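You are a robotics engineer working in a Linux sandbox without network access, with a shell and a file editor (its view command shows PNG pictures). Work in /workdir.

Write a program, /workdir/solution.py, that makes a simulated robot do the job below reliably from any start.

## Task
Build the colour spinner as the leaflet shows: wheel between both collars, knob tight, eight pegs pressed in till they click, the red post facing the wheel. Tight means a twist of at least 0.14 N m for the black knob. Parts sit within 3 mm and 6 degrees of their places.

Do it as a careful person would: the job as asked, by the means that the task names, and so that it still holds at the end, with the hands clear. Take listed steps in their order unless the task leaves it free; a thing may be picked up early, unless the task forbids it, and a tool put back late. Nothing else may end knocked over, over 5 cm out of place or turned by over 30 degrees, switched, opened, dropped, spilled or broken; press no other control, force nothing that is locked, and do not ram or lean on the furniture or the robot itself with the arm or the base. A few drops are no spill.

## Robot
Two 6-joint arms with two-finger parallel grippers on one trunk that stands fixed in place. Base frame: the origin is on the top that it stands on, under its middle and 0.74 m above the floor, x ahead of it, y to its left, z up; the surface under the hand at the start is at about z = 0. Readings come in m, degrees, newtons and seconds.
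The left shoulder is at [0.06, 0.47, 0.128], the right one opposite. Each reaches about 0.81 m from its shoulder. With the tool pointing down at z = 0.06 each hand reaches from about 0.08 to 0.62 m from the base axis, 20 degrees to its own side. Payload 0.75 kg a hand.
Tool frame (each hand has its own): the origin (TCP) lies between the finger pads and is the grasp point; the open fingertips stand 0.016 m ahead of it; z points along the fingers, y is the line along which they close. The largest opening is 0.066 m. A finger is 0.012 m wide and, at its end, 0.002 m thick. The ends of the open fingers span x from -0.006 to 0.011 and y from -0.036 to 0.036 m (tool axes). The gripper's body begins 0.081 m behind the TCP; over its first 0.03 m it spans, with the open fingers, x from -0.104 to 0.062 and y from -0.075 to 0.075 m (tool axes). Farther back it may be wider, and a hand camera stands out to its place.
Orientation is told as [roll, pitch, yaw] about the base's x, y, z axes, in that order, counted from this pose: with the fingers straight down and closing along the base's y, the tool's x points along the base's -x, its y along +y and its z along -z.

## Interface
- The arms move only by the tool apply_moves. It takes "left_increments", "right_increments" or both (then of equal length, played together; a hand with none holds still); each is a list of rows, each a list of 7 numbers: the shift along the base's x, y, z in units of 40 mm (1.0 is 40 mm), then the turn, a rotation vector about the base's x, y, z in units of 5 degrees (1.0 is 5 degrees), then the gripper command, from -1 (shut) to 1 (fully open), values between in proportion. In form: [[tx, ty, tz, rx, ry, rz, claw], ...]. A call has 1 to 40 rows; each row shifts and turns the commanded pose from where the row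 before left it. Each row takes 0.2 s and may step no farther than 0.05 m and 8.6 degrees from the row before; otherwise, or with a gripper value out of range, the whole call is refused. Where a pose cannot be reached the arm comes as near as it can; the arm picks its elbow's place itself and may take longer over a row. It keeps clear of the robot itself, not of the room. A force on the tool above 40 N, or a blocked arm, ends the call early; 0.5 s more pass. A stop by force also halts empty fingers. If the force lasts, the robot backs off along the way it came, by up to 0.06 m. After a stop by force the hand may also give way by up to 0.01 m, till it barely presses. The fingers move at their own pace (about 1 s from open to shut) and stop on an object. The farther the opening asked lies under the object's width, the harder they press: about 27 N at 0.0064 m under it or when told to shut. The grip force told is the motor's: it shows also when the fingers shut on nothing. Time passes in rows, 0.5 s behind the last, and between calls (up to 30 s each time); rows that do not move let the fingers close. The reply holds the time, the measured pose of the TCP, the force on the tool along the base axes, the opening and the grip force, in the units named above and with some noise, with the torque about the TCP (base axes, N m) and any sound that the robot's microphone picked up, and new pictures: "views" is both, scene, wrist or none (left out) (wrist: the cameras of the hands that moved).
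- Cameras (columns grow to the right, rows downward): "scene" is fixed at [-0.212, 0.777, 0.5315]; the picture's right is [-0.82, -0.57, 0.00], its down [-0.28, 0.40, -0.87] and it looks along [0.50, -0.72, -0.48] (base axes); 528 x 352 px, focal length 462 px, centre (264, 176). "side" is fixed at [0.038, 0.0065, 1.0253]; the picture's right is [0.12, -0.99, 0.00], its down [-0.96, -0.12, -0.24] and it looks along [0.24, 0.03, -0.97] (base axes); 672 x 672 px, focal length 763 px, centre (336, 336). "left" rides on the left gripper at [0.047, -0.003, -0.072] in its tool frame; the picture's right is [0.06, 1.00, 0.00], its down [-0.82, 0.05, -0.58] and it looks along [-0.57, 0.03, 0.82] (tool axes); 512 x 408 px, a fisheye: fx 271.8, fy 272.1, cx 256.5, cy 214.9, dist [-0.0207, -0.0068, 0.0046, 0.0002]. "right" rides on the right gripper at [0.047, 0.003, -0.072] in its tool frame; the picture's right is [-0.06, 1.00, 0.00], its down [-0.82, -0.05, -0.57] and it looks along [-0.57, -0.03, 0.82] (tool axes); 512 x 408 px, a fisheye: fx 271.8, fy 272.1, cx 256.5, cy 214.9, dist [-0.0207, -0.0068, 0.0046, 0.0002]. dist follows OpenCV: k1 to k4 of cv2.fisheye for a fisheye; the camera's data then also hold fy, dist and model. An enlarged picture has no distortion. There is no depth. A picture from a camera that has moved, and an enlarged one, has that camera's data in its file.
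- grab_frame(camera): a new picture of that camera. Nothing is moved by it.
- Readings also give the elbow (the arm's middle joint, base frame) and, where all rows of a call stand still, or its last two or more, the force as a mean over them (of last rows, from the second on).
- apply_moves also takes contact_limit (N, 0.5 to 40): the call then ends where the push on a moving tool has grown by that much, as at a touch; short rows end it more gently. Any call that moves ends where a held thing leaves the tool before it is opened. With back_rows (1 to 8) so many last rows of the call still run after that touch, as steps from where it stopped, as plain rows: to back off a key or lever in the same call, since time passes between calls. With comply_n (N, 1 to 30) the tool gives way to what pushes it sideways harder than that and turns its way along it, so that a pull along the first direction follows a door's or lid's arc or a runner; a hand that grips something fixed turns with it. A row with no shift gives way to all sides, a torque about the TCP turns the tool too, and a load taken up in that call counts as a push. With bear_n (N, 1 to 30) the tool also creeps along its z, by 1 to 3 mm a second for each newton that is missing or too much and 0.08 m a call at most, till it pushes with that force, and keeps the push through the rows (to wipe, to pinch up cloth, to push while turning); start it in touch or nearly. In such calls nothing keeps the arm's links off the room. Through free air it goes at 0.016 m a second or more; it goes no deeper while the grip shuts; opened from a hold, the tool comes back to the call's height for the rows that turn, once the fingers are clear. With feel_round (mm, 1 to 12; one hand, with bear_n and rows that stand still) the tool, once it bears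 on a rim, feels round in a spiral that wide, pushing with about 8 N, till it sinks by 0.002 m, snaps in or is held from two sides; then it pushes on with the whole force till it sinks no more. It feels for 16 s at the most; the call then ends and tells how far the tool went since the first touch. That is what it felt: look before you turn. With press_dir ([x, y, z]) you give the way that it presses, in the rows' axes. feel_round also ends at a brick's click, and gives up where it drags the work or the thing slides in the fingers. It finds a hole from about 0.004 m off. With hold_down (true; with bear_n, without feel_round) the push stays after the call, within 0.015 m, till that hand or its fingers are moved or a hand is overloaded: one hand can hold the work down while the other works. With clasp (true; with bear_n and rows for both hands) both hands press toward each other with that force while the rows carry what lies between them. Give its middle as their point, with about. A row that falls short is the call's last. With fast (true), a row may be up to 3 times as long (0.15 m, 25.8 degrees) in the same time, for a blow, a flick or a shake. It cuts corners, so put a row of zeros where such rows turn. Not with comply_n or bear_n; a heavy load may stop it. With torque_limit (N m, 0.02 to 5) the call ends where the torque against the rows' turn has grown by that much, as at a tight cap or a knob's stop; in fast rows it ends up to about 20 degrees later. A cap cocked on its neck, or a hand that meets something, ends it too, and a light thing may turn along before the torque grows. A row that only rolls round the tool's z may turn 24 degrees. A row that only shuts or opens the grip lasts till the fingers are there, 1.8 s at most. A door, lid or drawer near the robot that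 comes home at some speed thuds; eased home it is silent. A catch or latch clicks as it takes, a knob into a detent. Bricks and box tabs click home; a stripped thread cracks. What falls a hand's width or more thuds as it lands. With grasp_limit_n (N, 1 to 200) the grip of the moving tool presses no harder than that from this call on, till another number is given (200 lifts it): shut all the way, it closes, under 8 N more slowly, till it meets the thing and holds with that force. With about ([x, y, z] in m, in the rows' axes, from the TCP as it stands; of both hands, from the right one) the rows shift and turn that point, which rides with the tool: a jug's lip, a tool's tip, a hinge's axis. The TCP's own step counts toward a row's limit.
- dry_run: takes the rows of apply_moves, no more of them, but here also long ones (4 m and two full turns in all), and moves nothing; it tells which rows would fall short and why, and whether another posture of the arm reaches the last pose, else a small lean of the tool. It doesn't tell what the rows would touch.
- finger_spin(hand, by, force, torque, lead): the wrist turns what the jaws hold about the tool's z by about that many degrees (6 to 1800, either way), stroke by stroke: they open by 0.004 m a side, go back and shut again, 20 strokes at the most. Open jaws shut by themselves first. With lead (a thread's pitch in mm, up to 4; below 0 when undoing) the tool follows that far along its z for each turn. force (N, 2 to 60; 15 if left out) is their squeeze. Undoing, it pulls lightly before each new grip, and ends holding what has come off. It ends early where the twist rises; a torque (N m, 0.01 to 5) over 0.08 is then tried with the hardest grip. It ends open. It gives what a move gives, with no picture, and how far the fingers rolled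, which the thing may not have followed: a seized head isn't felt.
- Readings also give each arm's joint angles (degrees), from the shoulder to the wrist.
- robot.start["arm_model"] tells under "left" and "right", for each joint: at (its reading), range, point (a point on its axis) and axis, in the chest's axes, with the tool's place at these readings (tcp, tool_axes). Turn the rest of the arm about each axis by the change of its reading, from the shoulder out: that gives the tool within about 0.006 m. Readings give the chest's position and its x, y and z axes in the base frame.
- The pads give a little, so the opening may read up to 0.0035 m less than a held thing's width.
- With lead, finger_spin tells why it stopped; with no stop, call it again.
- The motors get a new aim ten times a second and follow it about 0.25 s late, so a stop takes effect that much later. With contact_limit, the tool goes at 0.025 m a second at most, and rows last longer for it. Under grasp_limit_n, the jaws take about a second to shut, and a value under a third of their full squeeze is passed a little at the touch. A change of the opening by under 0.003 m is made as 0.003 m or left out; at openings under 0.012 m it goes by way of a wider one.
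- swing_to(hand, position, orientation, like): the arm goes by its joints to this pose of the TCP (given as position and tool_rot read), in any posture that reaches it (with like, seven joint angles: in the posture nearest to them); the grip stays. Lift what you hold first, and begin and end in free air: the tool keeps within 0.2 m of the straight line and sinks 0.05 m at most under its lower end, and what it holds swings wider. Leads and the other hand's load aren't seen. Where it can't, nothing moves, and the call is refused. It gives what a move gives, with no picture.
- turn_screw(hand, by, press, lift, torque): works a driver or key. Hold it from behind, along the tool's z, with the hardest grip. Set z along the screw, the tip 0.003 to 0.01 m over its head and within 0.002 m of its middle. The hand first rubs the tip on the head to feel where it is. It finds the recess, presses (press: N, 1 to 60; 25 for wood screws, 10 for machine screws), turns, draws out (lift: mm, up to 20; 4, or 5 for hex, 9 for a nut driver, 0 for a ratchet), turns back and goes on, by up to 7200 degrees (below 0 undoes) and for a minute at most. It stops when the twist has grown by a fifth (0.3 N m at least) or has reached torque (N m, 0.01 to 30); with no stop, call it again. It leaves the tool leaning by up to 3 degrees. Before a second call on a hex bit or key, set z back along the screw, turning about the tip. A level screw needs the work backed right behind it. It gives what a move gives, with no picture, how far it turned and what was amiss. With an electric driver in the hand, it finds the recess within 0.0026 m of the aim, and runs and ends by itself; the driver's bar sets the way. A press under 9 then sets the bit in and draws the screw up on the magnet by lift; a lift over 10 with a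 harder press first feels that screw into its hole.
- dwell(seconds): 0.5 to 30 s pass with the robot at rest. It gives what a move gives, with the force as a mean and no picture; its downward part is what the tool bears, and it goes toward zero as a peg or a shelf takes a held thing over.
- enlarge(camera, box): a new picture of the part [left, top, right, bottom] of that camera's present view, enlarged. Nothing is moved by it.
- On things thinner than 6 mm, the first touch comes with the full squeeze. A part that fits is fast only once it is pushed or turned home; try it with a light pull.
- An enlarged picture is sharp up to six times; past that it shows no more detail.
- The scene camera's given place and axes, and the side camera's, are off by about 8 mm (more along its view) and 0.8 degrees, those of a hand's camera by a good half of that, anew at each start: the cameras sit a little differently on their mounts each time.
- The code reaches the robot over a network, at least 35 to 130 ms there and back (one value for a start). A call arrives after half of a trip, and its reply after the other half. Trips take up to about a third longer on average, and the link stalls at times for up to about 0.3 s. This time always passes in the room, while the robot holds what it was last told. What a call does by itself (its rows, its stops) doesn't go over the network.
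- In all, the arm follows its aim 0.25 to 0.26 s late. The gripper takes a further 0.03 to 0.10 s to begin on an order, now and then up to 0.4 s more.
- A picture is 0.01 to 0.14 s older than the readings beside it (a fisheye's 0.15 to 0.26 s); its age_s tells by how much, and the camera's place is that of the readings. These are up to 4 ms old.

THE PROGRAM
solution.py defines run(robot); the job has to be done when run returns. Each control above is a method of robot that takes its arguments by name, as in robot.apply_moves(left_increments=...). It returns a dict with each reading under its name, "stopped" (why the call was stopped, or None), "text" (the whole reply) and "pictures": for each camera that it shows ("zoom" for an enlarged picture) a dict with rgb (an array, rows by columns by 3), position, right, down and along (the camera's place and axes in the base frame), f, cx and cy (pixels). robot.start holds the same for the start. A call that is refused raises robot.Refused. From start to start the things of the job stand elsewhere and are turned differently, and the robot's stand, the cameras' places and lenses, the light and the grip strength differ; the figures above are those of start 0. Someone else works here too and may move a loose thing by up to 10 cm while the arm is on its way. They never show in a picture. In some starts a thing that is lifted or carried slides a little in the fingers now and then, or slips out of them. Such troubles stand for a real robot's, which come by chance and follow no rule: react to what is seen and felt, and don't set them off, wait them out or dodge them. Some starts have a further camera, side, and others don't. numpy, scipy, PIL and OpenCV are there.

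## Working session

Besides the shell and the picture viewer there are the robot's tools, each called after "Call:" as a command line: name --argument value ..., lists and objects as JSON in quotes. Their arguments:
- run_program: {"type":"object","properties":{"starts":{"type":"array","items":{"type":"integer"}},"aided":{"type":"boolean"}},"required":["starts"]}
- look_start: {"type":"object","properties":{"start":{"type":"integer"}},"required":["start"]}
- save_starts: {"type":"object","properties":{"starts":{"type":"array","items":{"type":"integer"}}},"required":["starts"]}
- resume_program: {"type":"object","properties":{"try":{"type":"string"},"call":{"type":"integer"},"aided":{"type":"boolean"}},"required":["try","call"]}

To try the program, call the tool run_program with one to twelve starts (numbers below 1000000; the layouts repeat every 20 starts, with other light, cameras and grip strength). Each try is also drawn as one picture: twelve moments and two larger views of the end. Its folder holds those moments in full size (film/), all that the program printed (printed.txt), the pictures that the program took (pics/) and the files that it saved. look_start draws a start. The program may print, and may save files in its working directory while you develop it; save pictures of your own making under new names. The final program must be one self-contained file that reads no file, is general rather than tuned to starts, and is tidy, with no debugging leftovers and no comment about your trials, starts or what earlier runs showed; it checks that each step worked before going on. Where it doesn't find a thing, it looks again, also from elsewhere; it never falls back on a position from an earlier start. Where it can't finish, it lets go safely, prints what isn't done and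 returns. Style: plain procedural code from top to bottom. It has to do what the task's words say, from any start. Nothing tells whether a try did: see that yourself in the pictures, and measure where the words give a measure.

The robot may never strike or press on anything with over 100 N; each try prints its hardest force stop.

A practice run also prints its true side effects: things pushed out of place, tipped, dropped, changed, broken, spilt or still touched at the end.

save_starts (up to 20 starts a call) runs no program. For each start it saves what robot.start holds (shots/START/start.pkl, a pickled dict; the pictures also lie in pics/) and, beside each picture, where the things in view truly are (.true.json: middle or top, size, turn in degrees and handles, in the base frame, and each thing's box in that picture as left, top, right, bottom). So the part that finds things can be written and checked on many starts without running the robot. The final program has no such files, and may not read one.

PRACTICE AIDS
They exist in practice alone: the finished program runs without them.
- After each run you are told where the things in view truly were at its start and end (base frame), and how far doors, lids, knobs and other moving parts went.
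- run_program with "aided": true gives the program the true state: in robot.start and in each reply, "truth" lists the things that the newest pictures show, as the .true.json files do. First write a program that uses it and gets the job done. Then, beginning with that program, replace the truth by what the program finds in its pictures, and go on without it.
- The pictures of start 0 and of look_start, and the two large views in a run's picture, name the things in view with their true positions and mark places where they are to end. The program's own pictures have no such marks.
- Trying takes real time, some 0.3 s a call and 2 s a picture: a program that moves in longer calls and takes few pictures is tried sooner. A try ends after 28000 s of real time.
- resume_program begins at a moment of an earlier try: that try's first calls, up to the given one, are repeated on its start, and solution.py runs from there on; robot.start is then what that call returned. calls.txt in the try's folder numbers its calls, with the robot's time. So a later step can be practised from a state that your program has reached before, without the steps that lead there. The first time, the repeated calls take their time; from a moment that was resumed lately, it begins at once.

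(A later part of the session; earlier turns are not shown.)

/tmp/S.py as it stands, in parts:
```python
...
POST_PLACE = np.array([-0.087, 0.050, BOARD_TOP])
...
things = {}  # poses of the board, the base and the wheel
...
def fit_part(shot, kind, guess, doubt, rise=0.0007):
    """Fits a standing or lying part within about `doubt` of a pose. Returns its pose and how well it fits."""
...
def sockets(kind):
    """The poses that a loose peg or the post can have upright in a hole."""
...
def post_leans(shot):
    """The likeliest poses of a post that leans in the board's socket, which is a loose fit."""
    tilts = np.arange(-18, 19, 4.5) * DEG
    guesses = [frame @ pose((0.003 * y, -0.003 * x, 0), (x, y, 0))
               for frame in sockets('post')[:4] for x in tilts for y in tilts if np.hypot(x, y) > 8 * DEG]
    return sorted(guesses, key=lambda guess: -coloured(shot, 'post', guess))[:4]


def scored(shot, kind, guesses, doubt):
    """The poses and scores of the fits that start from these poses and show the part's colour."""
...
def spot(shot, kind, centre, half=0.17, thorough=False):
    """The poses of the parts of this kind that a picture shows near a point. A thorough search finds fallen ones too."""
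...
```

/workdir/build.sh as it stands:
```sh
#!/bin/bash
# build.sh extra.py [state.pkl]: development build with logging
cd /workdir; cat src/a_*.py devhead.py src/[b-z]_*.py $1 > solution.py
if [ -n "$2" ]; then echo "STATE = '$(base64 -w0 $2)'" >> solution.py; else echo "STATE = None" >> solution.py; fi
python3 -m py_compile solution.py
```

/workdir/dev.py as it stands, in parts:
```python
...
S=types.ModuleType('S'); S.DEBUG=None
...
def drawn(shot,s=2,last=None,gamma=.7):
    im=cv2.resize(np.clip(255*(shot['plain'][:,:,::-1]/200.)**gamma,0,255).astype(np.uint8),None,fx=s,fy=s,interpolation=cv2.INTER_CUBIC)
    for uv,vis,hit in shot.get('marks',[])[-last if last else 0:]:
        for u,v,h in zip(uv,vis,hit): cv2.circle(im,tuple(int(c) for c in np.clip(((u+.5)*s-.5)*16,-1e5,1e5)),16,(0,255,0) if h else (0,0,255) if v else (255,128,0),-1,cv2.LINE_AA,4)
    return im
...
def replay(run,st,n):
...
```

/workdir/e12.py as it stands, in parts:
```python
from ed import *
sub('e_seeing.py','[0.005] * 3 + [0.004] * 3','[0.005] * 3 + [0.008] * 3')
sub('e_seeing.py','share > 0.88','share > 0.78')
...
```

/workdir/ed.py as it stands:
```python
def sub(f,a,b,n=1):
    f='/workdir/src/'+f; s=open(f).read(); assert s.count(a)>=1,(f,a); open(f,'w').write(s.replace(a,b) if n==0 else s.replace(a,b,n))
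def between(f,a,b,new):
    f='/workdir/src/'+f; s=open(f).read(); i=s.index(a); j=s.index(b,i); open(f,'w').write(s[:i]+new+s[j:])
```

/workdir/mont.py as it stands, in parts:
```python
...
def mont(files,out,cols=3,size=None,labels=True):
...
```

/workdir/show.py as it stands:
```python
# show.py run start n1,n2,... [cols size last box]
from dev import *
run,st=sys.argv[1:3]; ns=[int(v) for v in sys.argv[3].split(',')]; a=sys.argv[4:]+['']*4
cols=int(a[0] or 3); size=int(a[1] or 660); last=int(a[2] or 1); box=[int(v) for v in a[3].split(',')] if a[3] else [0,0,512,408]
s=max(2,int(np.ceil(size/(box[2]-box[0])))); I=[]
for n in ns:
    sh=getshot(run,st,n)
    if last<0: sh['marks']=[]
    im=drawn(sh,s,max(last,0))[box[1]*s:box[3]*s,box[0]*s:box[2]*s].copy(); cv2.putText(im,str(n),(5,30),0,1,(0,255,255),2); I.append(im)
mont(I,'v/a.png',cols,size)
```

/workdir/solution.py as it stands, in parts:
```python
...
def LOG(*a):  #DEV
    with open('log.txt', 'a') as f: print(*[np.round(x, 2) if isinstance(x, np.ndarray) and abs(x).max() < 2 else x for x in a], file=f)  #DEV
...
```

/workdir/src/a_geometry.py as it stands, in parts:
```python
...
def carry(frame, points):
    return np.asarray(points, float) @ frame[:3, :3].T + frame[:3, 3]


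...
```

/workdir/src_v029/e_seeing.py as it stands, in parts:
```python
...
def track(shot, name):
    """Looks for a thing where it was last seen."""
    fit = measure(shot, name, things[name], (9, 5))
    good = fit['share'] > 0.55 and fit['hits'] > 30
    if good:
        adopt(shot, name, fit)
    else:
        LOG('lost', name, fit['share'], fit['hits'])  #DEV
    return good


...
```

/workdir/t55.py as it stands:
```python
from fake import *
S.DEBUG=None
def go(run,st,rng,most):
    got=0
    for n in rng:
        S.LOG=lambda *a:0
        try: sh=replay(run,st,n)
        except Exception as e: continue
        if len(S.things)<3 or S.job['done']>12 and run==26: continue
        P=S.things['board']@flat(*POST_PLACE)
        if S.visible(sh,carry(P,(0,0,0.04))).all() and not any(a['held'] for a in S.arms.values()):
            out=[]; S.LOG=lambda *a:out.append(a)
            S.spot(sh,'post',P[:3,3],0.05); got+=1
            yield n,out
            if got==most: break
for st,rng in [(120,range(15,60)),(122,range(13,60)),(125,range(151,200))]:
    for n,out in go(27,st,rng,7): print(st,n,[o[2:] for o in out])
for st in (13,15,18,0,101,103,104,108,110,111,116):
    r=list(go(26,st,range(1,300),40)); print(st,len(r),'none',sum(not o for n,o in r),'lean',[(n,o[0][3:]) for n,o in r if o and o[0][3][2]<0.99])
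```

```bash
cd /workdir && grep -a -B9 -A14 "^TROUBLE" runs/030_start160/log.txt | grep -av "^  move\|spot peg" | cut -c1-150; echo; grep -a -B22 -A12 "^TROUBLE" runs/030_start170/log.txt | grep -av "spot peg" | sed 's/miss \[.*F \[/F [/; s/ M \[.* w / w /' | cut -c1-170
```

```text
   spot post [341.6 -47.9  51. ] [0. 0. 1.] 2 0.90 col 0.90
PICK knob right lean 20 spin 30 yaw 24 merit 0.91 relay [0. 0. 1.]
SHOT 42 right
see board 0.77 51 [-1.2 -0.8 -0.3] [ 0.   0.  -0.1] at [ 293.  -133.7   -0.8] -89.2 err [ 2.   0.   0.3 -4.5 -3.1  2.6]
   refit knob [ 354.6 -219.4   13. ] [ 0. -0.  1.] 0.00
TROUBLE the knob is not where it was
SHOT 43 left
see wheel 1.00 288 [ 0.1 -0.1 -0.1] [ 0. -0.  0.] at [297.4 152.4  35.7] -46.1 err [ 0.7  0.1 -0.4 -2.   0.1 -5.6]
sectors [ 1.  -0.2 -0.1 -0.2  0.1 -0.1 -0.2 -0.2]
   seated knob [ 0.1 -0.1 -0.7] 0.00 0.00
SHOT 44 right
see board 0.91 245 [1.3 0.5 0.1] [0.  0.  0.1] at [ 293.5 -134.8   -0.8] -89.1 err [ 2.   0.   0.3 -4.5 -3.1  2.6]
   spot knob [ 327.9 -139.2   22.2] [ 0. -0. -1.] 180 0.72 col 0.96

  move r 686.6 [230.5 -17.8  85.4] F [-0.5  0.7  0.7] w 0.0116 24.6 
SHOT 104 right
   held peg 0.74 [-0.  -0.1  0.1] [ 0.1 -0.  -0. ] in tool [ 4.3 -0.1 20. ] world [230.3 -18.7  65. ] [-0.1  0.1]
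see wheel 0.97 71 [ 0.1 -0.1  0. ] [ 0.   0.  -0.2] at [259.6  44.1  36.3] 154.7 err [ 0.3  0.2 -0.3 -2.   2.3  0.4]
   hover miss [ 0.  -0.3  0.1]
  move r 688.3 [230.  -18.3  73.7] F [-0.7 -0.1  4.6] w 0.0116 25.4 
  LAND 0.6 0 [-0.6 -0.1  6.3] [-0.7 -0.1  4.6]
  move r 689.5 [230.2 -17.7  72.8] F [-2.6 -1.9 12.2] w 0.0116 25.4 
  PRESS 4 [-0.1 -0.   5.4] [-2.6 -1.9 12.2] False
  move r 690.6 [230.5 -17.8  72.6] F [-1.6 -0.9 17.2] w 0.0116 25.6 
  PRESS 8 [-0.1 -0.4  5.2] [-1.6 -0.9 17.2] False
  move r 691.8 [230.8 -17.5  71. ] F [-1.5 -1.3 18.1] w 0.0116 25.4 
  PRESS 12 [ 0.4 -0.5  3.6] [-1.5 -1.3 18.1] False
  move r 692.8 [230.5 -19.   65.5] F [-0.2  0.7 15. ] w 0.0116 24.9 
  PRESS 15 [-1.2 -0.9 -1.9] [-0.2  0.7 15. ] False
  move r 693.7 [230.3 -19.3  64.5] F [ 0.5  0.8 17.4] w 0.0116 25.0 
  PRESS 18 [-1.5 -0.8 -2.9] [ 0.5  0.8 17.4] False
  move r 694.7 [231.3 -18.9  66.2] F [ 0.2  1.9 -0.1] w 0.0116 25.2 
  move r 696.1 [232.2 -20.8  79.1] F [-0.2  0.1 -1.3] w 0.0116 25.4 
  move r 698.6 [228.6 -17.5  84.5] F [0.4 0.5 1.3] w 0.0116 25.1 
SHOT 105 right
   held peg 0.18 [0.3 0.2 0.7] [-0.3  0.2 -0. ] in tool [ 4.3 -0.1 20. ] world [228.4 -18.3  64.1] [ 0.1 -0. ]
TROUBLE the peg is not seen in the fingers
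  move l 699.9 [366.  380.5 196.6] F [-0.3  1.   0.4] w 0.0659 0.1 
  move r 702.3 [228.6 -18.5 148. ] F [-0.1 -0.2 -1. ] w 0.0116 25.4 
  move r 704.3 [241.2   8.6 187.2] F [-0.9 -4.1 -2.9] w 0.0116 24.8 
SHOT 106 right
see wheel 0.97 173 [ 0.4 -0.2 -0. ] [-0.1  0.1  0.2] at [259.3  44.5  36.3] 158.4 err [ 0.3  0.2 -0.3 -2.   2.3  0.4]
sectors [ 0.9 -0.3 -0.3 -0.2  0.3 -0.2 -0.1 -0.2]
   peg 6 0.03 0.00
   peg 5 -0.08 0.00
   peg 4 0.17 0.62
   peg 3 -0.02 0.79
   putting 0.99
  move r 708.5 [ 225.6 -210.9   50.5] F [-0.5  0.7  1.4] w 0.0116 24.9 
```

```bash
cd /workdir && python3 show.py 30 160 41,42,44,45 2 800 2 && cp v/a.png v/b.png && python3 show.py 30 170 104,105 2 700 -1 150,80,370,260; awk '/^CHECK 4 /{p=1} /^CHECK 5 /{p=0} p' runs/030_start160/log.txt | grep -av "^  move\|spot peg" | cut -c1-150 | head -40;  grep -a -A40 "^TROUBLE" runs/030_start170/log.txt | grep -av "spot peg\|^  move" | cut -c1-170 | tail -18
```

```text
CHECK 4 call 67
SHOT 40 left
see wheel 1.00 287 [-0.2  0.3 -0.2] [ 0.  -0.   0.2] at [297.3 152.2  35.8] -46.2 err [ 0.7  0.1 -0.4 -2.   0.1 -5.6]
sectors [ 1.  -0.2 -0.1 -0.2  0.1 -0.1 -0.2 -0.2]
   seated knob [ 0.3 -0.2  0. ] 0.00 0.04
SHOT 41 right
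see board 0.92 246 [ 0.4 -0.   0.2] [-0.   0.   0.1] at [ 293.5 -135.1   -0.8] -89.1 err [ 2.1 -0.   0.4 -4.5 -3.1  2.6]
   spot knob [ 357.  -220.5   31.1] [0. 0. 1.] -6 0.85 col 0.98
   spot post [341.6 -47.9  51. ] [0. 0. 1.] 2 0.90 col 0.90
PICK knob right lean 20 spin 30 yaw 24 merit 0.91 relay [0. 0. 1.]
SHOT 42 right
see board 0.77 51 [-1.2 -0.8 -0.3] [ 0.   0.  -0.1] at [ 293.  -133.7   -0.8] -89.2 err [ 2.   0.   0.3 -4.5 -3.1  2.6]
   refit knob [ 354.6 -219.4   13. ] [ 0. -0.  1.] 0.00
TROUBLE the knob is not where it was
SHOT 43 left
see wheel 1.00 288 [ 0.1 -0.1 -0.1] [ 0. -0.  0.] at [297.4 152.4  35.7] -46.1 err [ 0.7  0.1 -0.4 -2.   0.1 -5.6]
sectors [ 1.  -0.2 -0.1 -0.2  0.1 -0.1 -0.2 -0.2]
   seated knob [ 0.1 -0.1 -0.7] 0.00 0.00
SHOT 44 right
see board 0.91 245 [1.3 0.5 0.1] [0.  0.  0.1] at [ 293.5 -134.8   -0.8] -89.1 err [ 2.   0.   0.3 -4.5 -3.1  2.6]
   spot knob [ 327.9 -139.2   22.2] [ 0. -0. -1.] 180 0.72 col 0.96
SHOT 45 right
   spot knob [ 324.6 -137.5   31.2] [0. 0. 1.] 1 0.60 col 0.88
SHOT 46 right
   spot knob [ 325.1 -138.2   30.5] [0. 0. 1.] -0 0.74 col 0.52
PICK knob right lean 25 spin 0 yaw 1 merit 0.82 relay [0. 0. 1.]
SHOT 47 right
see board 0.88 105 [-0.3  0.1  0.1] [-0. -0. -0.] at [ 293.6 -134.6   -0.8] -89.1 err [ 2.   0.   0.3 -4.5 -3.1  2.6]
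   refit knob [ 325.4 -138.6   12.5] [ 0. -0.  1.] 0.77
SHOT 48 right
see board 0.91 71 [-0.3 -0.1  0.4] [-0.  0.  0.] at [ 293.7 -134.2   -0.8] -89.1 err [ 2.   0.1  0.3 -4.5 -3.1  2.6]
   refit knob [ 325.5 -138.1   12.9] [ 0. -0.  1.] 0.64
   pick miss [ 0.  -0.8  1.1]
SHOT 49 right
   held knob 0.95 [0.4 0.  0. ] [ 0.1  0.  -2.3] in tool [ 8.4 -0.1 17.9] world [ 326.4 -139.2   42.8] [-0.3  0.2]
   putting 0.68
SHOT 50 right
   held knob 0.76 [-0.1  0.  -0. ] [ 0.1 -0.1 -1. ] in tool [ 8.5 -0.  17.9] world [274.4 100.4 122.5] [ 0.5 -0.7]
see wheel 0.96 206 [ 0.2 -0.8  0.2] [-0.1  0.1  0.2] at [297.1 151.8  35.8] -45.9 err [ 2.   0.1  0.3 -4.5 -3.1  2.6]
SHOT 51 right
   peg 6 0.03 0.00
   peg 5 -0.08 0.00
   peg 4 0.17 0.62
   peg 3 -0.02 0.79
   putting 0.99
SHOT 107 right
see board 0.89 221 [ 0.5  0.1 -0.1] [ 0. -0.  0.] at [ 283.3 -234.9    0.4] -90.2 err [ 0.3  0.2 -0.3 -2.   2.3  0.4]
   spot post [ 333.3 -148.8   52.5] [ 0. -0.  1.] 2 0.82 col 1.00
SHOT 108 right
PICK peg right lean 10 spin 60 yaw 60 merit 0.99  [0. 0. 1.]
SHOT 109 right
see board 0.67 74 [-0.8 -0.1  0.1] [-0.  -0.  -0.1] at [ 283.2 -234.1    0.4] -90.3 err [ 0.3  0.2 -0.3 -2.   2.3  0.4]
   refit peg [ 225.8 -211.    14.8] [0. 0. 1.] 0.90
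SHOT 110 right
see board 0.67 64 [-0.1 -0.1  0.1] [-0.  0. -0.] at [ 283.1 -234.     0.4] -90.4 err [ 0.3  0.2 -0.3 -2.   2.3  0.4]
   refit peg [ 225.8 -210.9   14.6] [ 0. -0.  1.] 0.77
   pick miss [-0.3 -0.  -0.2]
SHOT 111 right
```

View /workdir/v/b.png

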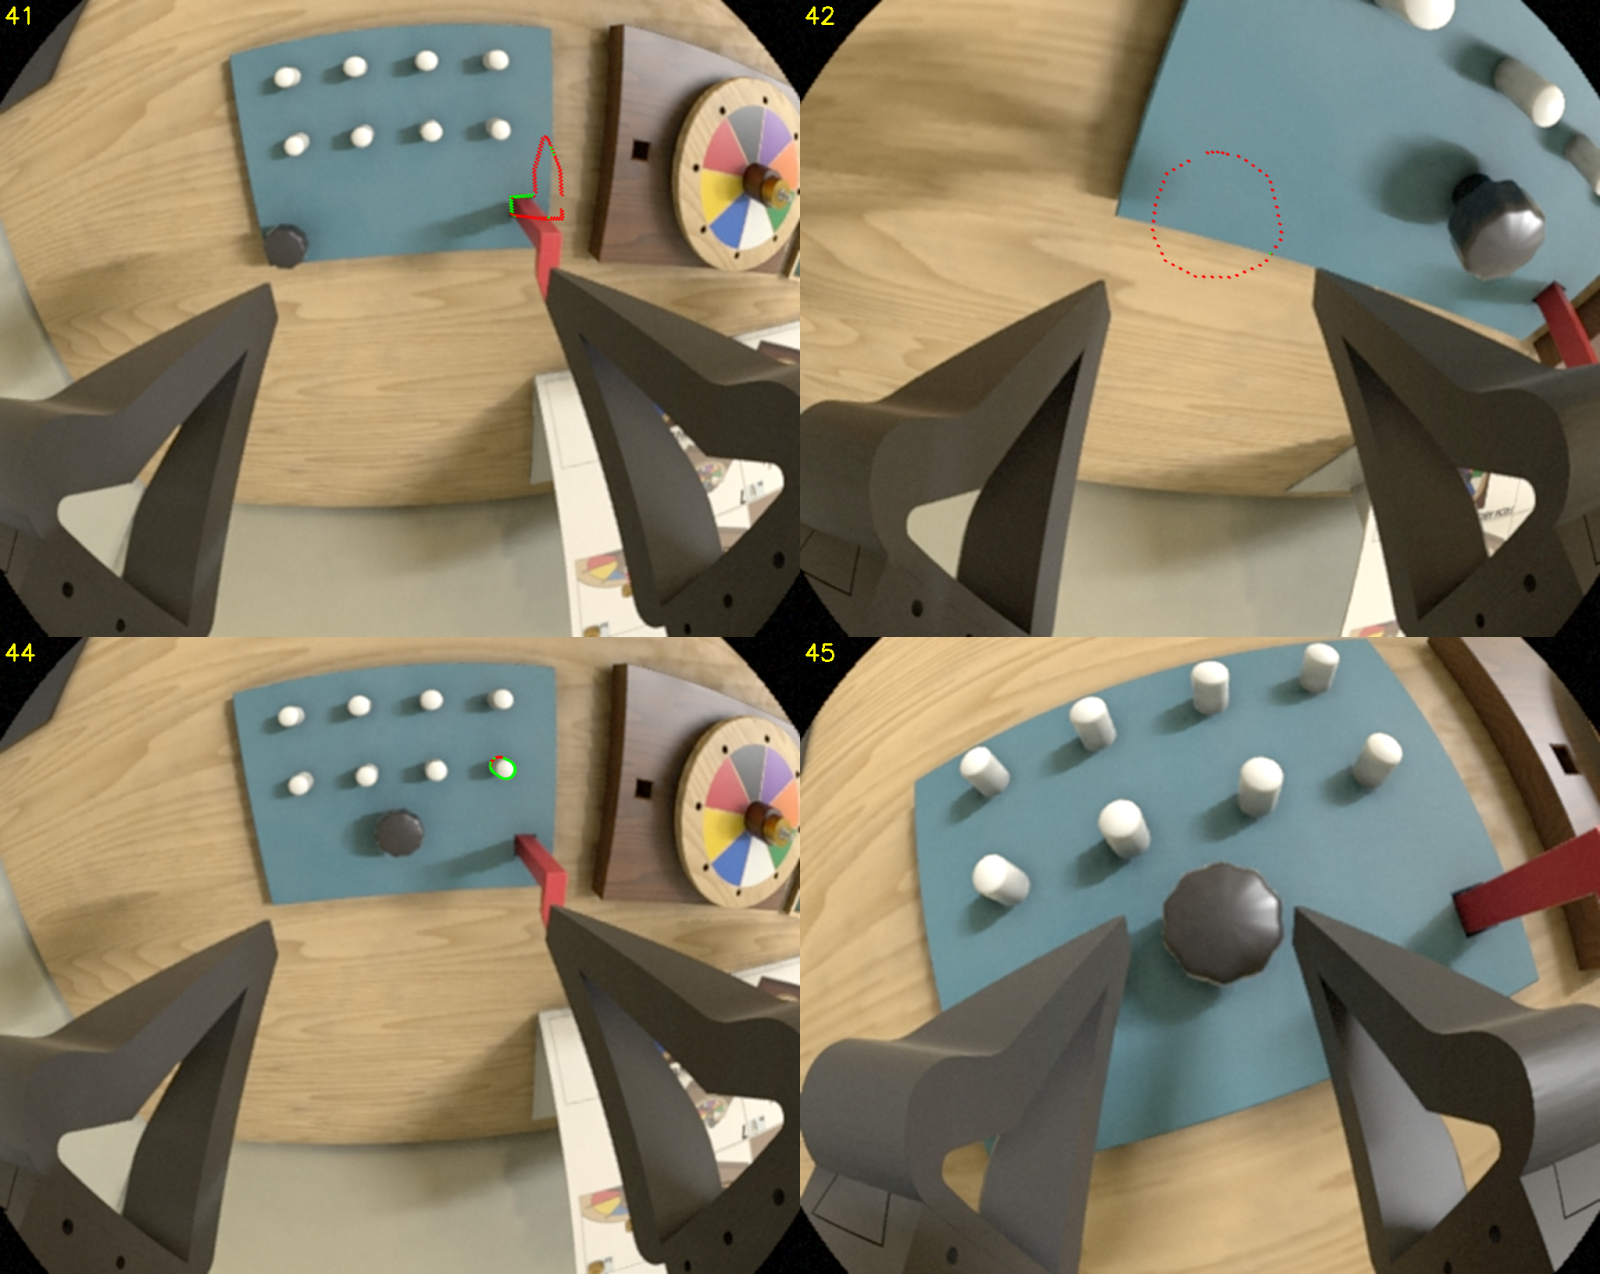

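View /workdir/v/a.png

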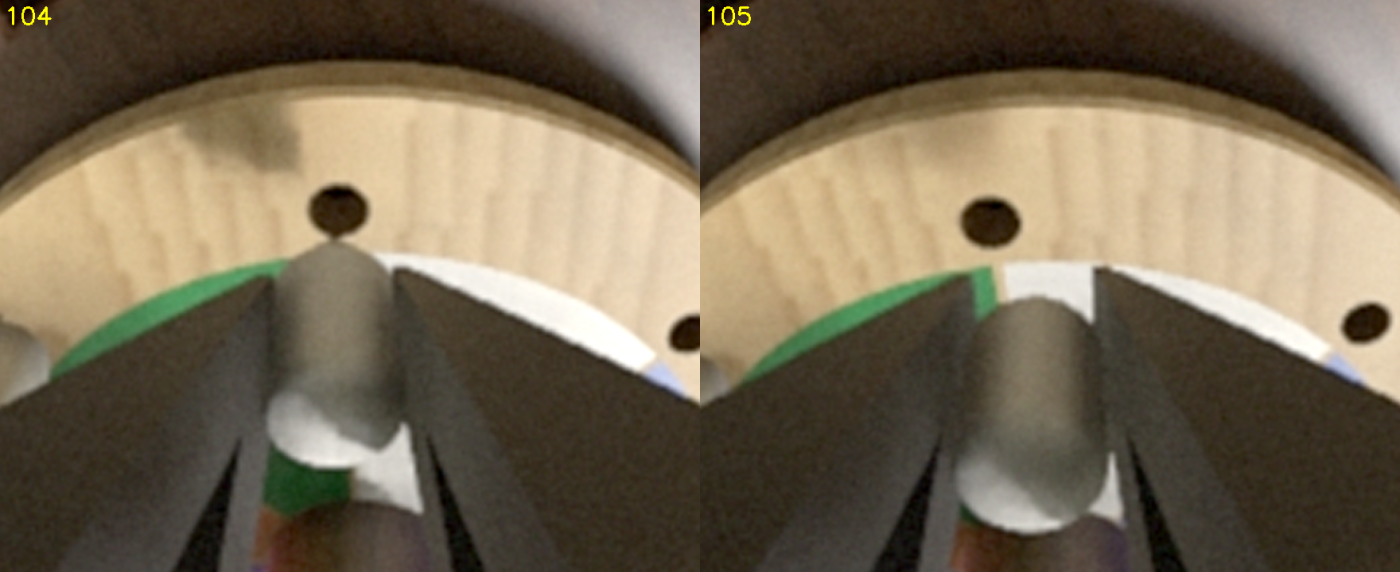

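```bash
cd /workdir && python3 t55.py 2>&1 | cut -c1-220 | tail -34; ./build.sh "" runs/030_start171/state355.pkl
```

```text
120 15 [(array([358.1 , -47.33,  49.41]), array([0.31, 0.01, 0.95]), '1 0.71 col 1.00')]
120 16 [(array([355.81, -48.2 ,  49.13]), array([ 0.33, -0.03,  0.94]), '1 0.86 col 1.00')]
120 17 [(array([356.04, -48.33,  49.12]), array([ 0.33, -0.03,  0.94]), '0 0.75 col 1.00')]
120 18 []
120 19 []
120 20 [(array([354.91, -46.6 ,  49.04]), array([ 0.33, -0.01,  0.94]), '-0 0.76 col 1.00')]
120 21 [(array([355.83, -45.21,  49.62]), array([0.28, 0.01, 0.96]), '0 0.83 col 0.98')]
122 14 [(array([331.13, -34.64,  50.55]), array([-0.07,  0.32,  0.94]), '2 0.84 col 0.81')]
122 15 []
122 16 []
122 17 []
122 18 []
122 21 [(array([332.53, -36.41,  50.82]), array([-0.08,  0.29,  0.95]), '1 0.84 col 1.00')]
122 28 [(array([332.21, -36.01,  50.72]), array([-0.09,  0.29,  0.95]), '2 0.86 col 1.00')]
125 151 [(array([308.08, -51.07,  51.46]), array([ 0.18, -0.02,  0.98]), '-6 0.66 col 1.00')]
125 157 [(array([311.1 , -51.46,  51.38]), array([ 0.2 , -0.02,  0.98]), '-5 0.84 col 1.00')]
125 158 []
125 166 [(array([311.13, -52.09,  51.41]), array([ 0.19, -0.02,  0.98]), '-5 0.87 col 1.00')]
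125 167 []
125 169 []
125 188 [(array([311.94, -51.99,  50.81]), array([ 0.26, -0.03,  0.97]), '-4 0.85 col 1.00')]
13 40 none 0 lean []
15 40 none 0 lean []
18 28 none 0 lean []
0 40 none 0 lean []
101 40 none 2 lean [(29, (array([-0.01,  0.24,  0.97]), '-0 0.72 col 0.98')), (57, (array([0.09, 0.15, 0.98]), '-87 0.73 col 0.98'))]
103 40 none 0 lean []
104 40 none 12 lean [(32, (array([0.03, 0.15, 0.99]), '87 0.67 col 1.00'))]
108 40 none 0 lean []
110 35 none 0 lean []
111 40 none 1 lean []
116 40 none 1 lean []
```

Call:
resume_program --try "030_start171" --call 355 --aided true

```text
start 171: the program ran to its end; ended at 979 s after 23 calls; force stops 0; side effects: none; picture: runs/031_start171/film.png
truly, at the start (base frame, m): spindle base middle [0.29, 0.139, 0.046], turned 159.0 degrees; brass collar middle [0.34, -0.103, 0.02], turned -90.0 degrees; colour wheel middle [0.296, 0.415, 0.022], turned -109.0 degrees; brass collar middle [0.34, -0.157, 0.02], turned -90.0 degrees; red marker post middle [0.358, -0.046, 0.045], turned -180.0 degrees; black knob middle [0.34, -0.215, 0.028], turned -90.0 degrees; white peg middle [0.28, -0.065, 0.02], turned -90.0 degrees; white peg middle [0.28, -0.11, 0.02], turned -90.0 degrees; white peg middle [0.28, -0.155, 0.02], turned -90.0 degrees; white peg middle [0.28, -0.2, 0.02], turned -90.0 degrees; white peg middle [0.232, -0.065, 0.02], turned -90.0 degrees; white peg middle [0.232, -0.11, 0.02], turned -90.0 degrees; white peg middle [0.232, -0.155, 0.02], turned -90.0 degrees; white peg middle [0.232, -0.2, 0.02], turned -90.0 degrees; peg board middle [0.29, -0.133, 0.007], turned -90.0 degrees; colour spinner leaflet middle [0.593, 0.132, 0.133], turned -85.0 degrees
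truly, at the end (base frame, m): spindle base middle [0.287, 0.142, 0.046], turned 159.0 degrees; brass collar middle [0.302, 0.137, 0.074], turned -19.0 degrees; colour wheel middle [0.302, 0.137, 0.052], turned 155.0 degrees; brass collar middle [0.302, 0.137, 0.03], turned 4.0 degrees; red marker post middle [0.217, 0.169, 0.049], turned 160.0 degrees; black knob middle [0.301, 0.137, 0.095], turned 19.0 degrees; white peg middle [0.273, 0.074, 0.052], turned -86.0 degrees; white peg middle [0.364, 0.108, 0.052], turned 4.0 degrees; white peg middle [0.33, 0.2, 0.052], turned 95.0 degrees; white peg middle [0.239, 0.166, 0.052], turned -162.0 degrees; white peg middle [0.326, 0.072, 0.052], turned -40.0 degrees; white peg middle [0.366, 0.161, 0.052], turned 49.0 degrees; white peg middle [0.278, 0.201, 0.052], turned 138.0 degrees; white peg middle [0.237, 0.113, 0.052], turned -115.0 degrees; wheel tray middle [0.296, 0.415, 0.007], turned -109.0 degrees; peg board middle [0.289, -0.133, 0.007], turned -90.0 degrees
The colour spinner is built.
```

```bash
cd /workdir && cat > t67.py <<'E'
from fake import *
I=[]
for st,n in ((101,29),(101,57),(104,32),(104,60)):
    S.LOG=lambda *a:0; S.DEBUG=None; sh=replay(26,st,n); 
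    f=S.spot(sh,'post',carry(S.things['board'],POST_PLACE),0.05); S.DEBUG=dbg; sh['marks']=[]
    for g in f: S.fit_part(sh,'post',g,0.0003)
    print(st,n,[(round(sc,2),fr[:3,2]) for fr,sc in S.scored(dict(sh,marks=[]),'post',S.sockets('post')+S.post_leans(sh),0.004)])
    I.append(drawn(sh,2,1))
mont(I,'v/a.png',2,800)
E
python3 t67.py | cut -c1-300
```

```text
101 29 [(np.float64(0.64), array([-0., -0.,  1.])), (np.float64(0.68), array([-0.01,  0.27,  0.96])), (np.float64(0.72), array([-0.01,  0.24,  0.97])), (np.float64(0.68), array([-0.  ,  0.14,  0.99])), (np.float64(0.68), array([-0.  ,  0.22,  0.98]))]
101 57 [(np.float64(0.71), array([-0., -0.,  1.])), (np.float64(0.68), array([-0., -0.,  1.])), (np.float64(0.66), array([-0., -0.,  1.])), (np.float64(0.64), array([-0., -0.,  1.])), (np.float64(0.72), array([0.07, 0.13, 0.99])), (np.float64(0.66), array([0.1 , 0.17, 0.98])), (np.float64(0.61), arr
104 32 [(np.float64(0.63), array([ 0., -0.,  1.])), (np.float64(0.61), array([ 0., -0.,  1.])), (np.float64(0.63), array([0.05, 0.22, 0.98])), (np.float64(0.67), array([0.03, 0.15, 0.99])), (np.float64(0.66), array([0.01, 0.11, 0.99]))]
104 60 []
```

View /workdir/v/a.png

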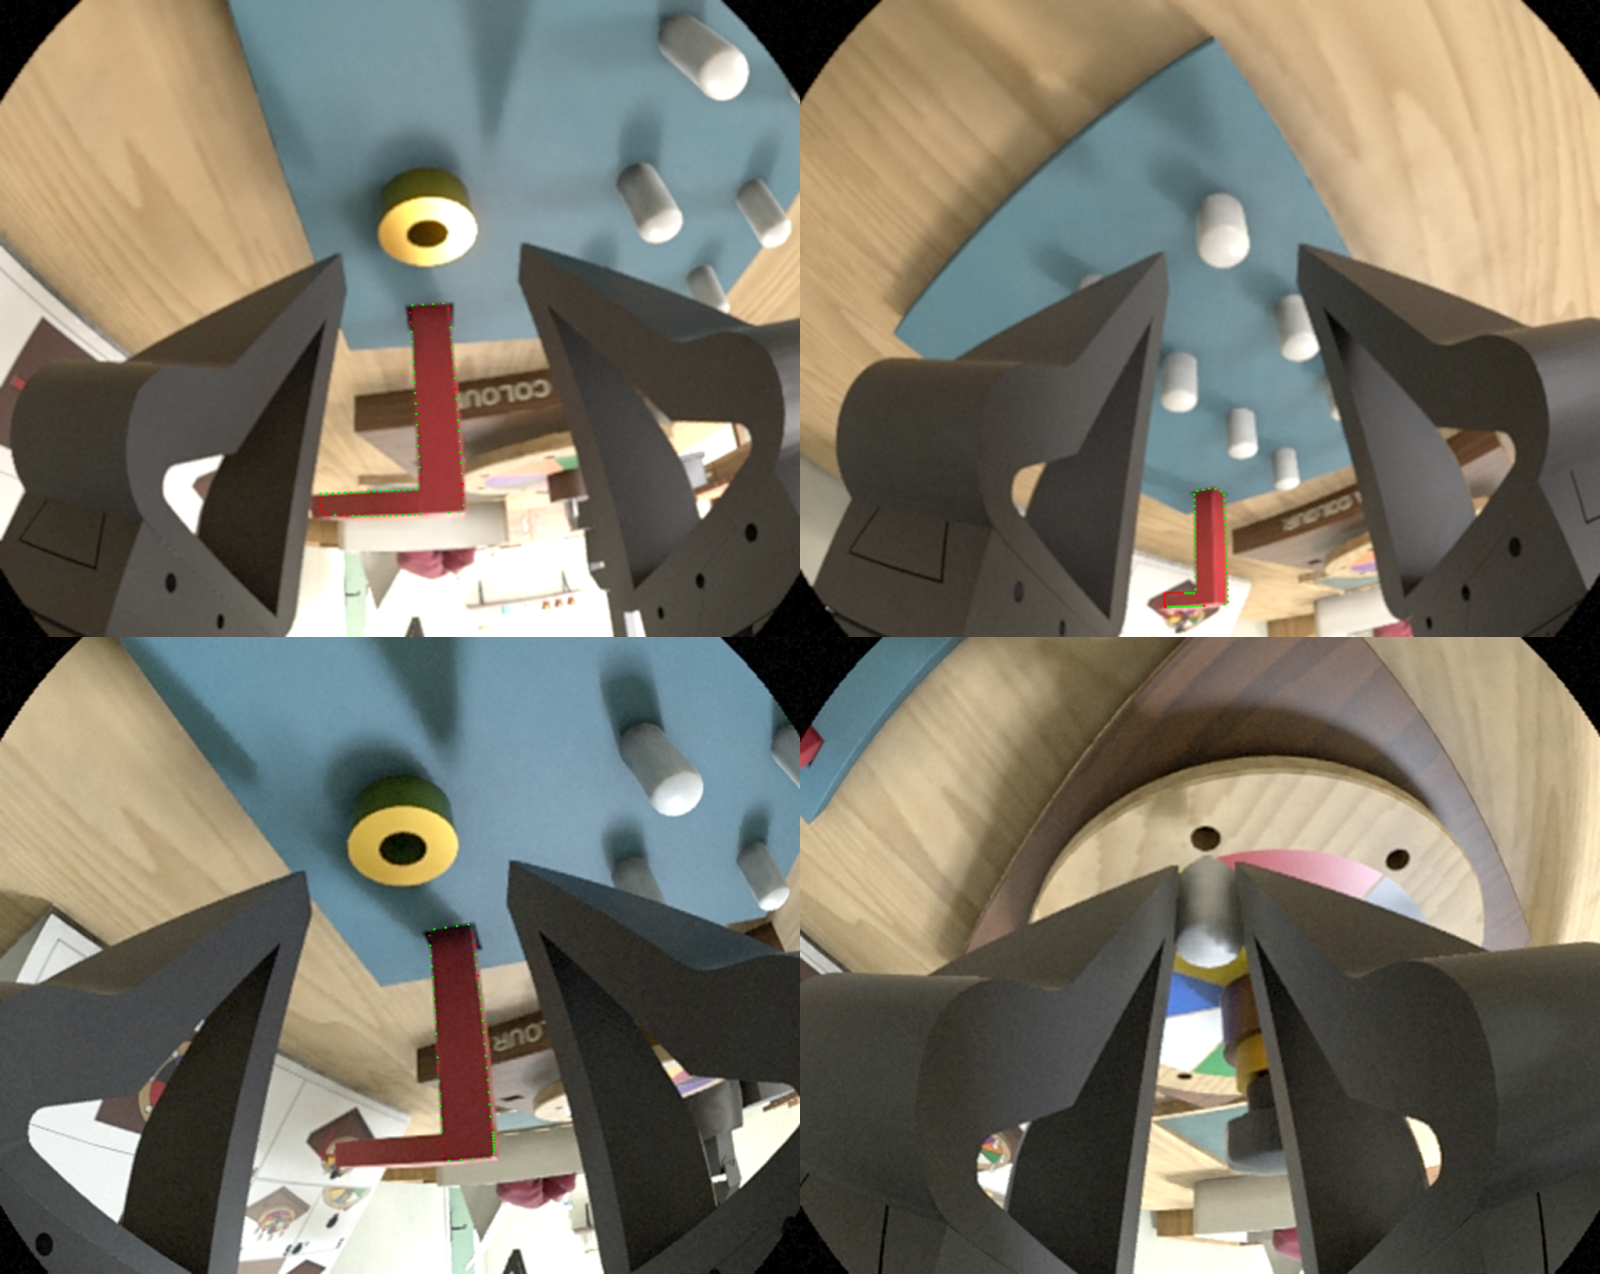

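```bash
cd /workdir && cat > final.sh <<'E'
#!/bin/bash
# final.sh: the program without its development lines
cd /workdir; cat src/[a-z]_*.py | grep -v '#DEV$' > solution.py
python3 -m py_compile solution.py && wc -l solution.py
E
chmod +x final.sh; ./final.sh; grep -n "DEV\|LOG\|TRUTH\|DEBUG\|marks" solution.py | head; awk 'length>120{print FILENAME":"FNR": "length}' solution.py | wc -l; cat > lint.py <<'E'
import ast,re,collections
src=open('solution.py').read(); tree=ast.parse(src)
loads=collections.Counter(n.id for n in ast.walk(tree) if isinstance(n,ast.Name) and isinstance(n.ctx,ast.Load))
for n in tree.body:
    names=[n.name] if isinstance(n,(ast.FunctionDef,ast.ClassDef)) else [x.id for t in n.targets for x in ast.walk(t) if isinstance(x,ast.Name)] if isinstance(n,ast.Assign) else [a.asname or a.name for a in n.names] if isinstance(n,(ast.Import,ast.ImportFrom)) else []
    for x in names:
        if not loads[x] and x!='run': print('unused',x)
for f in ast.walk(tree):
    if isinstance(f,ast.FunctionDef):
        st={n.id for n in ast.walk(f) if isinstance(n,ast.Name) and isinstance(n.ctx,ast.Store)}|{a.arg for a in f.args.args}
        ld={n.id for n in ast.walk(f) if isinstance(n,ast.Name) and isinstance(n.ctx,ast.Load)}
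        if st-ld-{'_'}: print('unused local',f.name,st-ld-{'_'})
tops={n.name for n in tree.body if isinstance(n,ast.FunctionDef)}
for f in tree.body:
    if isinstance(f,ast.FunctionDef):
        st={n.id for n in ast.walk(f) if isinstance(n,ast.Name) and isinstance(n.ctx,ast.Store)}|{a.arg for a in f.args.args}
        if st&tops: print('shadows',f.name,st&tops)
print('no docstring:',[f.name for f in tree.body if isinstance(f,ast.FunctionDef) and not ast.get_docstring(f)])
for i,l in enumerate(src.split('\n'),1):
    if len(l)>120: print(i,len(l),l.strip()[:60])
E
python3 lint.py; grep -ah -o "heard:[^|]*" runs/030_*/log.txt | sed 's/[0-9.]*//g' | sort | uniq -c | sort -rn | head -20; grep -ah "STROKE" runs/030_*/log.txt
```

```text
261:    marks = (np.arange(count) + 0.5) / count * lengths.sum()
262:    k = np.searchsorted(np.cumsum(lengths), marks)
264:    return body[second[k]] - ((np.cumsum(lengths)[k] - marks) / lengths[k])[:, None] * edges, unit(edges)
951:    low, high, inner, outer = (np.interp(levels, [-81, -45, -10, 16], marks) for marks in (
18
     96 heard: snap
  STROKE 8 [0.81, 0.68] [292.9 155.7 100.6]
  STROKE 8 [0.57, 0.59] [231.1 132.1 104.5]
  STROKE 8 [0.67, 0.59] [331.4 138.4 104.8]
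  STROKE 8 [0.66, 0.64] [303.8 149.3 105.8]
  STROKE 8 [0.49, 0.44] [241.9 129.6 105.6]
  STROKE 8 [0.47, 0.47] [293.7 106.3 105. ]
  STROKE 8 [0.7, 0.69] [256.  117.4 105.8]
  STROKE 8 [0.41, 0.28] [263.2 153.9 106.4]
  STROKE 8 [0.68, 0.64] [330.9 127.  105.7]
  STROKE 8 [0.78, 0.75] [335.2 129.9 105.2]
  STROKE 8 [0.42, 0.34] [261.6  30.8 104.7]
  STROKE 8 [0.64, 0.58] [306.  135.4 105.3]Sorry: IndentationError: expected an indented block after 'else' statement on line 691 (solution.py, line 692)Traceback (most recent call last):
  File "/workdir/lint.py", line 2, in <module>
    src=open('solution.py').read(); tree=ast.parse(src)
                                         ~~~~~~~~~^^^^^
    return compile(source, filename, mode, flags,
                   _feature_version=feature_version, optimize=optimize)
  File "<unknown>", line 692
    return good
    ^^^^^^
IndentationError: expected an indented block after 'else' statement on line 691
```

```bash
cd /workdir && cat > e15.py <<'E'
from ed import *
sub('e_seeing.py',"""    else:
        LOG('lost', name""","""    else:  #DEV
        LOG('lost', name""")
E
python3 e15.py && ./final.sh && python3 lint.py | cut -c1-900; awk 'length>120' solution.py
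```

```text
1813 solution.py
unused STUD_TIP
unused local base_outline {'eye'}
unused local wheel_outline {'eye'}
unused local adopt {'shot'}
shadows fit_outline {'visible'}
shadows silhouettes {'outside'}
shadows search {'view'}
no docstring: ['twist', 'untwist', 'carry', 'raised', 'upright', 'leaning', 'heading', 'wrap', 'unit', 'wrist_offset', 'tool_reading', 'sample', 'line', 'circle', 'rectangle', 'joined', 'block', 'finger_outline', 'board_outline', 'board_details', 'base_outline', 'base_details', 'hole', 'wheel_outline', 'wheel_details', 'wheel_pattern', 'require', 'begin', 'middle', 'part_outline', 'top_of', 'other', 'azimuth', 'promise', 'park', 'held_pose', 'add_collar', 'wheel_is_on', 'seat_wheel', 'add_wheel', 'add_knob', 'add_post', 'clear_hands', 'run']
539 125 note(job['robot'].swing_to(hand=side, position=aim[:3, 3].to
564 122 rows += rows_to(side, forward(side, q - sag + arm['way'] * f
762 122 bodies, rings = shown_bodies(kind, sunk), [circle(height * U
811 124 matching, shown = cv2.inRange(sample(shot['tints'], pixels[N
853 121 places += [carry(things['wheel'], hole(k) + 0.002 * UP) for 
880 121 """The poses of the parts of this kind that a picture shows 
889 126 fits += scored(shot, kind, resting(shot, kind, ray, (0, 0, 0
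993 127 clear = min(points[:, 2].min(), *(np.maximum(outside(name, p
1069 121 return [('base', flat(*SPINDLE[:2], BASE_TOP, k * 60 * DEG) 
1078 121 places = [spots[np.argmax(room - 0.15 * norm(spots - handy, 
1097 121 for anchor, place in standing_relays(kind) + (lying_relays(k
1269 124 places = [(support(left_at), left_at)] + sorted(places, key=
1305 127 slides = [axes @ pose((0, 0, drop), (0, swing * DEG, 0)) @ i
1505 123 ASIDE = np.array([(0, 0), (0.5, -0.6), (-0.8, 0.4), (1.1, 0.
1541 127 """Looks whether a part of this kind stands at a place on th
1607 130 twisting = [move(side, *legs, push=16, rest=1)[side + '_mome
1668 127 return 'right' if turning_lean('right', min(range(8), key=la
1695 133 if visible(shot, spots).all() and brightness[:8].mean() < br
        note(job['robot'].swing_to(hand=side, position=aim[:3, 3].tolist(), orientation=angles.tolist(), like=arm['angles']))
            rows += rows_to(side, forward(side, q - sag + arm['way'] * friction + arm['bias'] + give(side, q, push or 0)))
    bodies, rings = shown_bodies(kind, sunk), [circle(height * UP, radius, 16) for height, radius in PARTS[kind]['rings']]
    matching, shown = cv2.inRange(sample(shot['tints'], pixels[None]), *PARTS[kind]['colour'])[0] > 0, in_view(shot, pixels)
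    places += [carry(things['wheel'], hole(k) + 0.002 * UP) for k in range(8) if job['mounted'] and k not in job['pegs']]
    """The poses of the parts of this kind that a picture shows near a point. A thorough search finds fallen ones too."""
        fits += scored(shot, kind, resting(shot, kind, ray, (0, 0, 0), {'collar': [0], 'knob': [0, 18]}.get(kind, [])), 0.005)
    clear = min(points[:, 2].min(), *(np.maximum(outside(name, points), points[:, 2] - top_of(name)).min() for name in things))
    return [('base', flat(*SPINDLE[:2], BASE_TOP, k * 60 * DEG) @ flat(0.06, 0)) for k in range(1, 6) if kind != 'wheel']
    places = [spots[np.argmax(room - 0.15 * norm(spots - handy, axis=1))] for handy in ((0.3, -0.15, 0), (0.3, 0.04, 0))]
        for anchor, place in standing_relays(kind) + (lying_relays(kind, part) if may_lie and not upright(part) else []):
        places = [(support(left_at), left_at)] + sorted(places, key=lambda place: norm(place[1] - left_at) + (not place[0]))
        slides = [axes @ pose((0, 0, drop), (0, swing * DEG, 0)) @ inv(axes) for drop in (0, -0.004) for swing in (-12, 0, 12)]
ASIDE = np.array([(0, 0), (0.5, -0.6), (-0.8, 0.4), (1.1, 0.6), (-0.5, -1.1), (0, 1.2), (1.5, -0.4)]) / 1000  # aims to try
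    """Looks whether a part of this kind stands at a place on the anchor; in doubt, with both hands. Returns its pose if so."""
            twisting = [move(side, *legs, push=16, rest=1)[side + '_moment'][2] for legs in ([(at(present() - 12)[0], SLOW)], [])]
    return 'right' if turning_lean('right', min(range(8), key=lambda k: abs(off_station('right', k))), 0)[0] > -0.1 else 'left'
        if visible(shot, spots).all() and brightness[:8].mean() < brightness[8:].mean() - 0.6 and coloured(shot, 'peg', frame) < 0.3:
```

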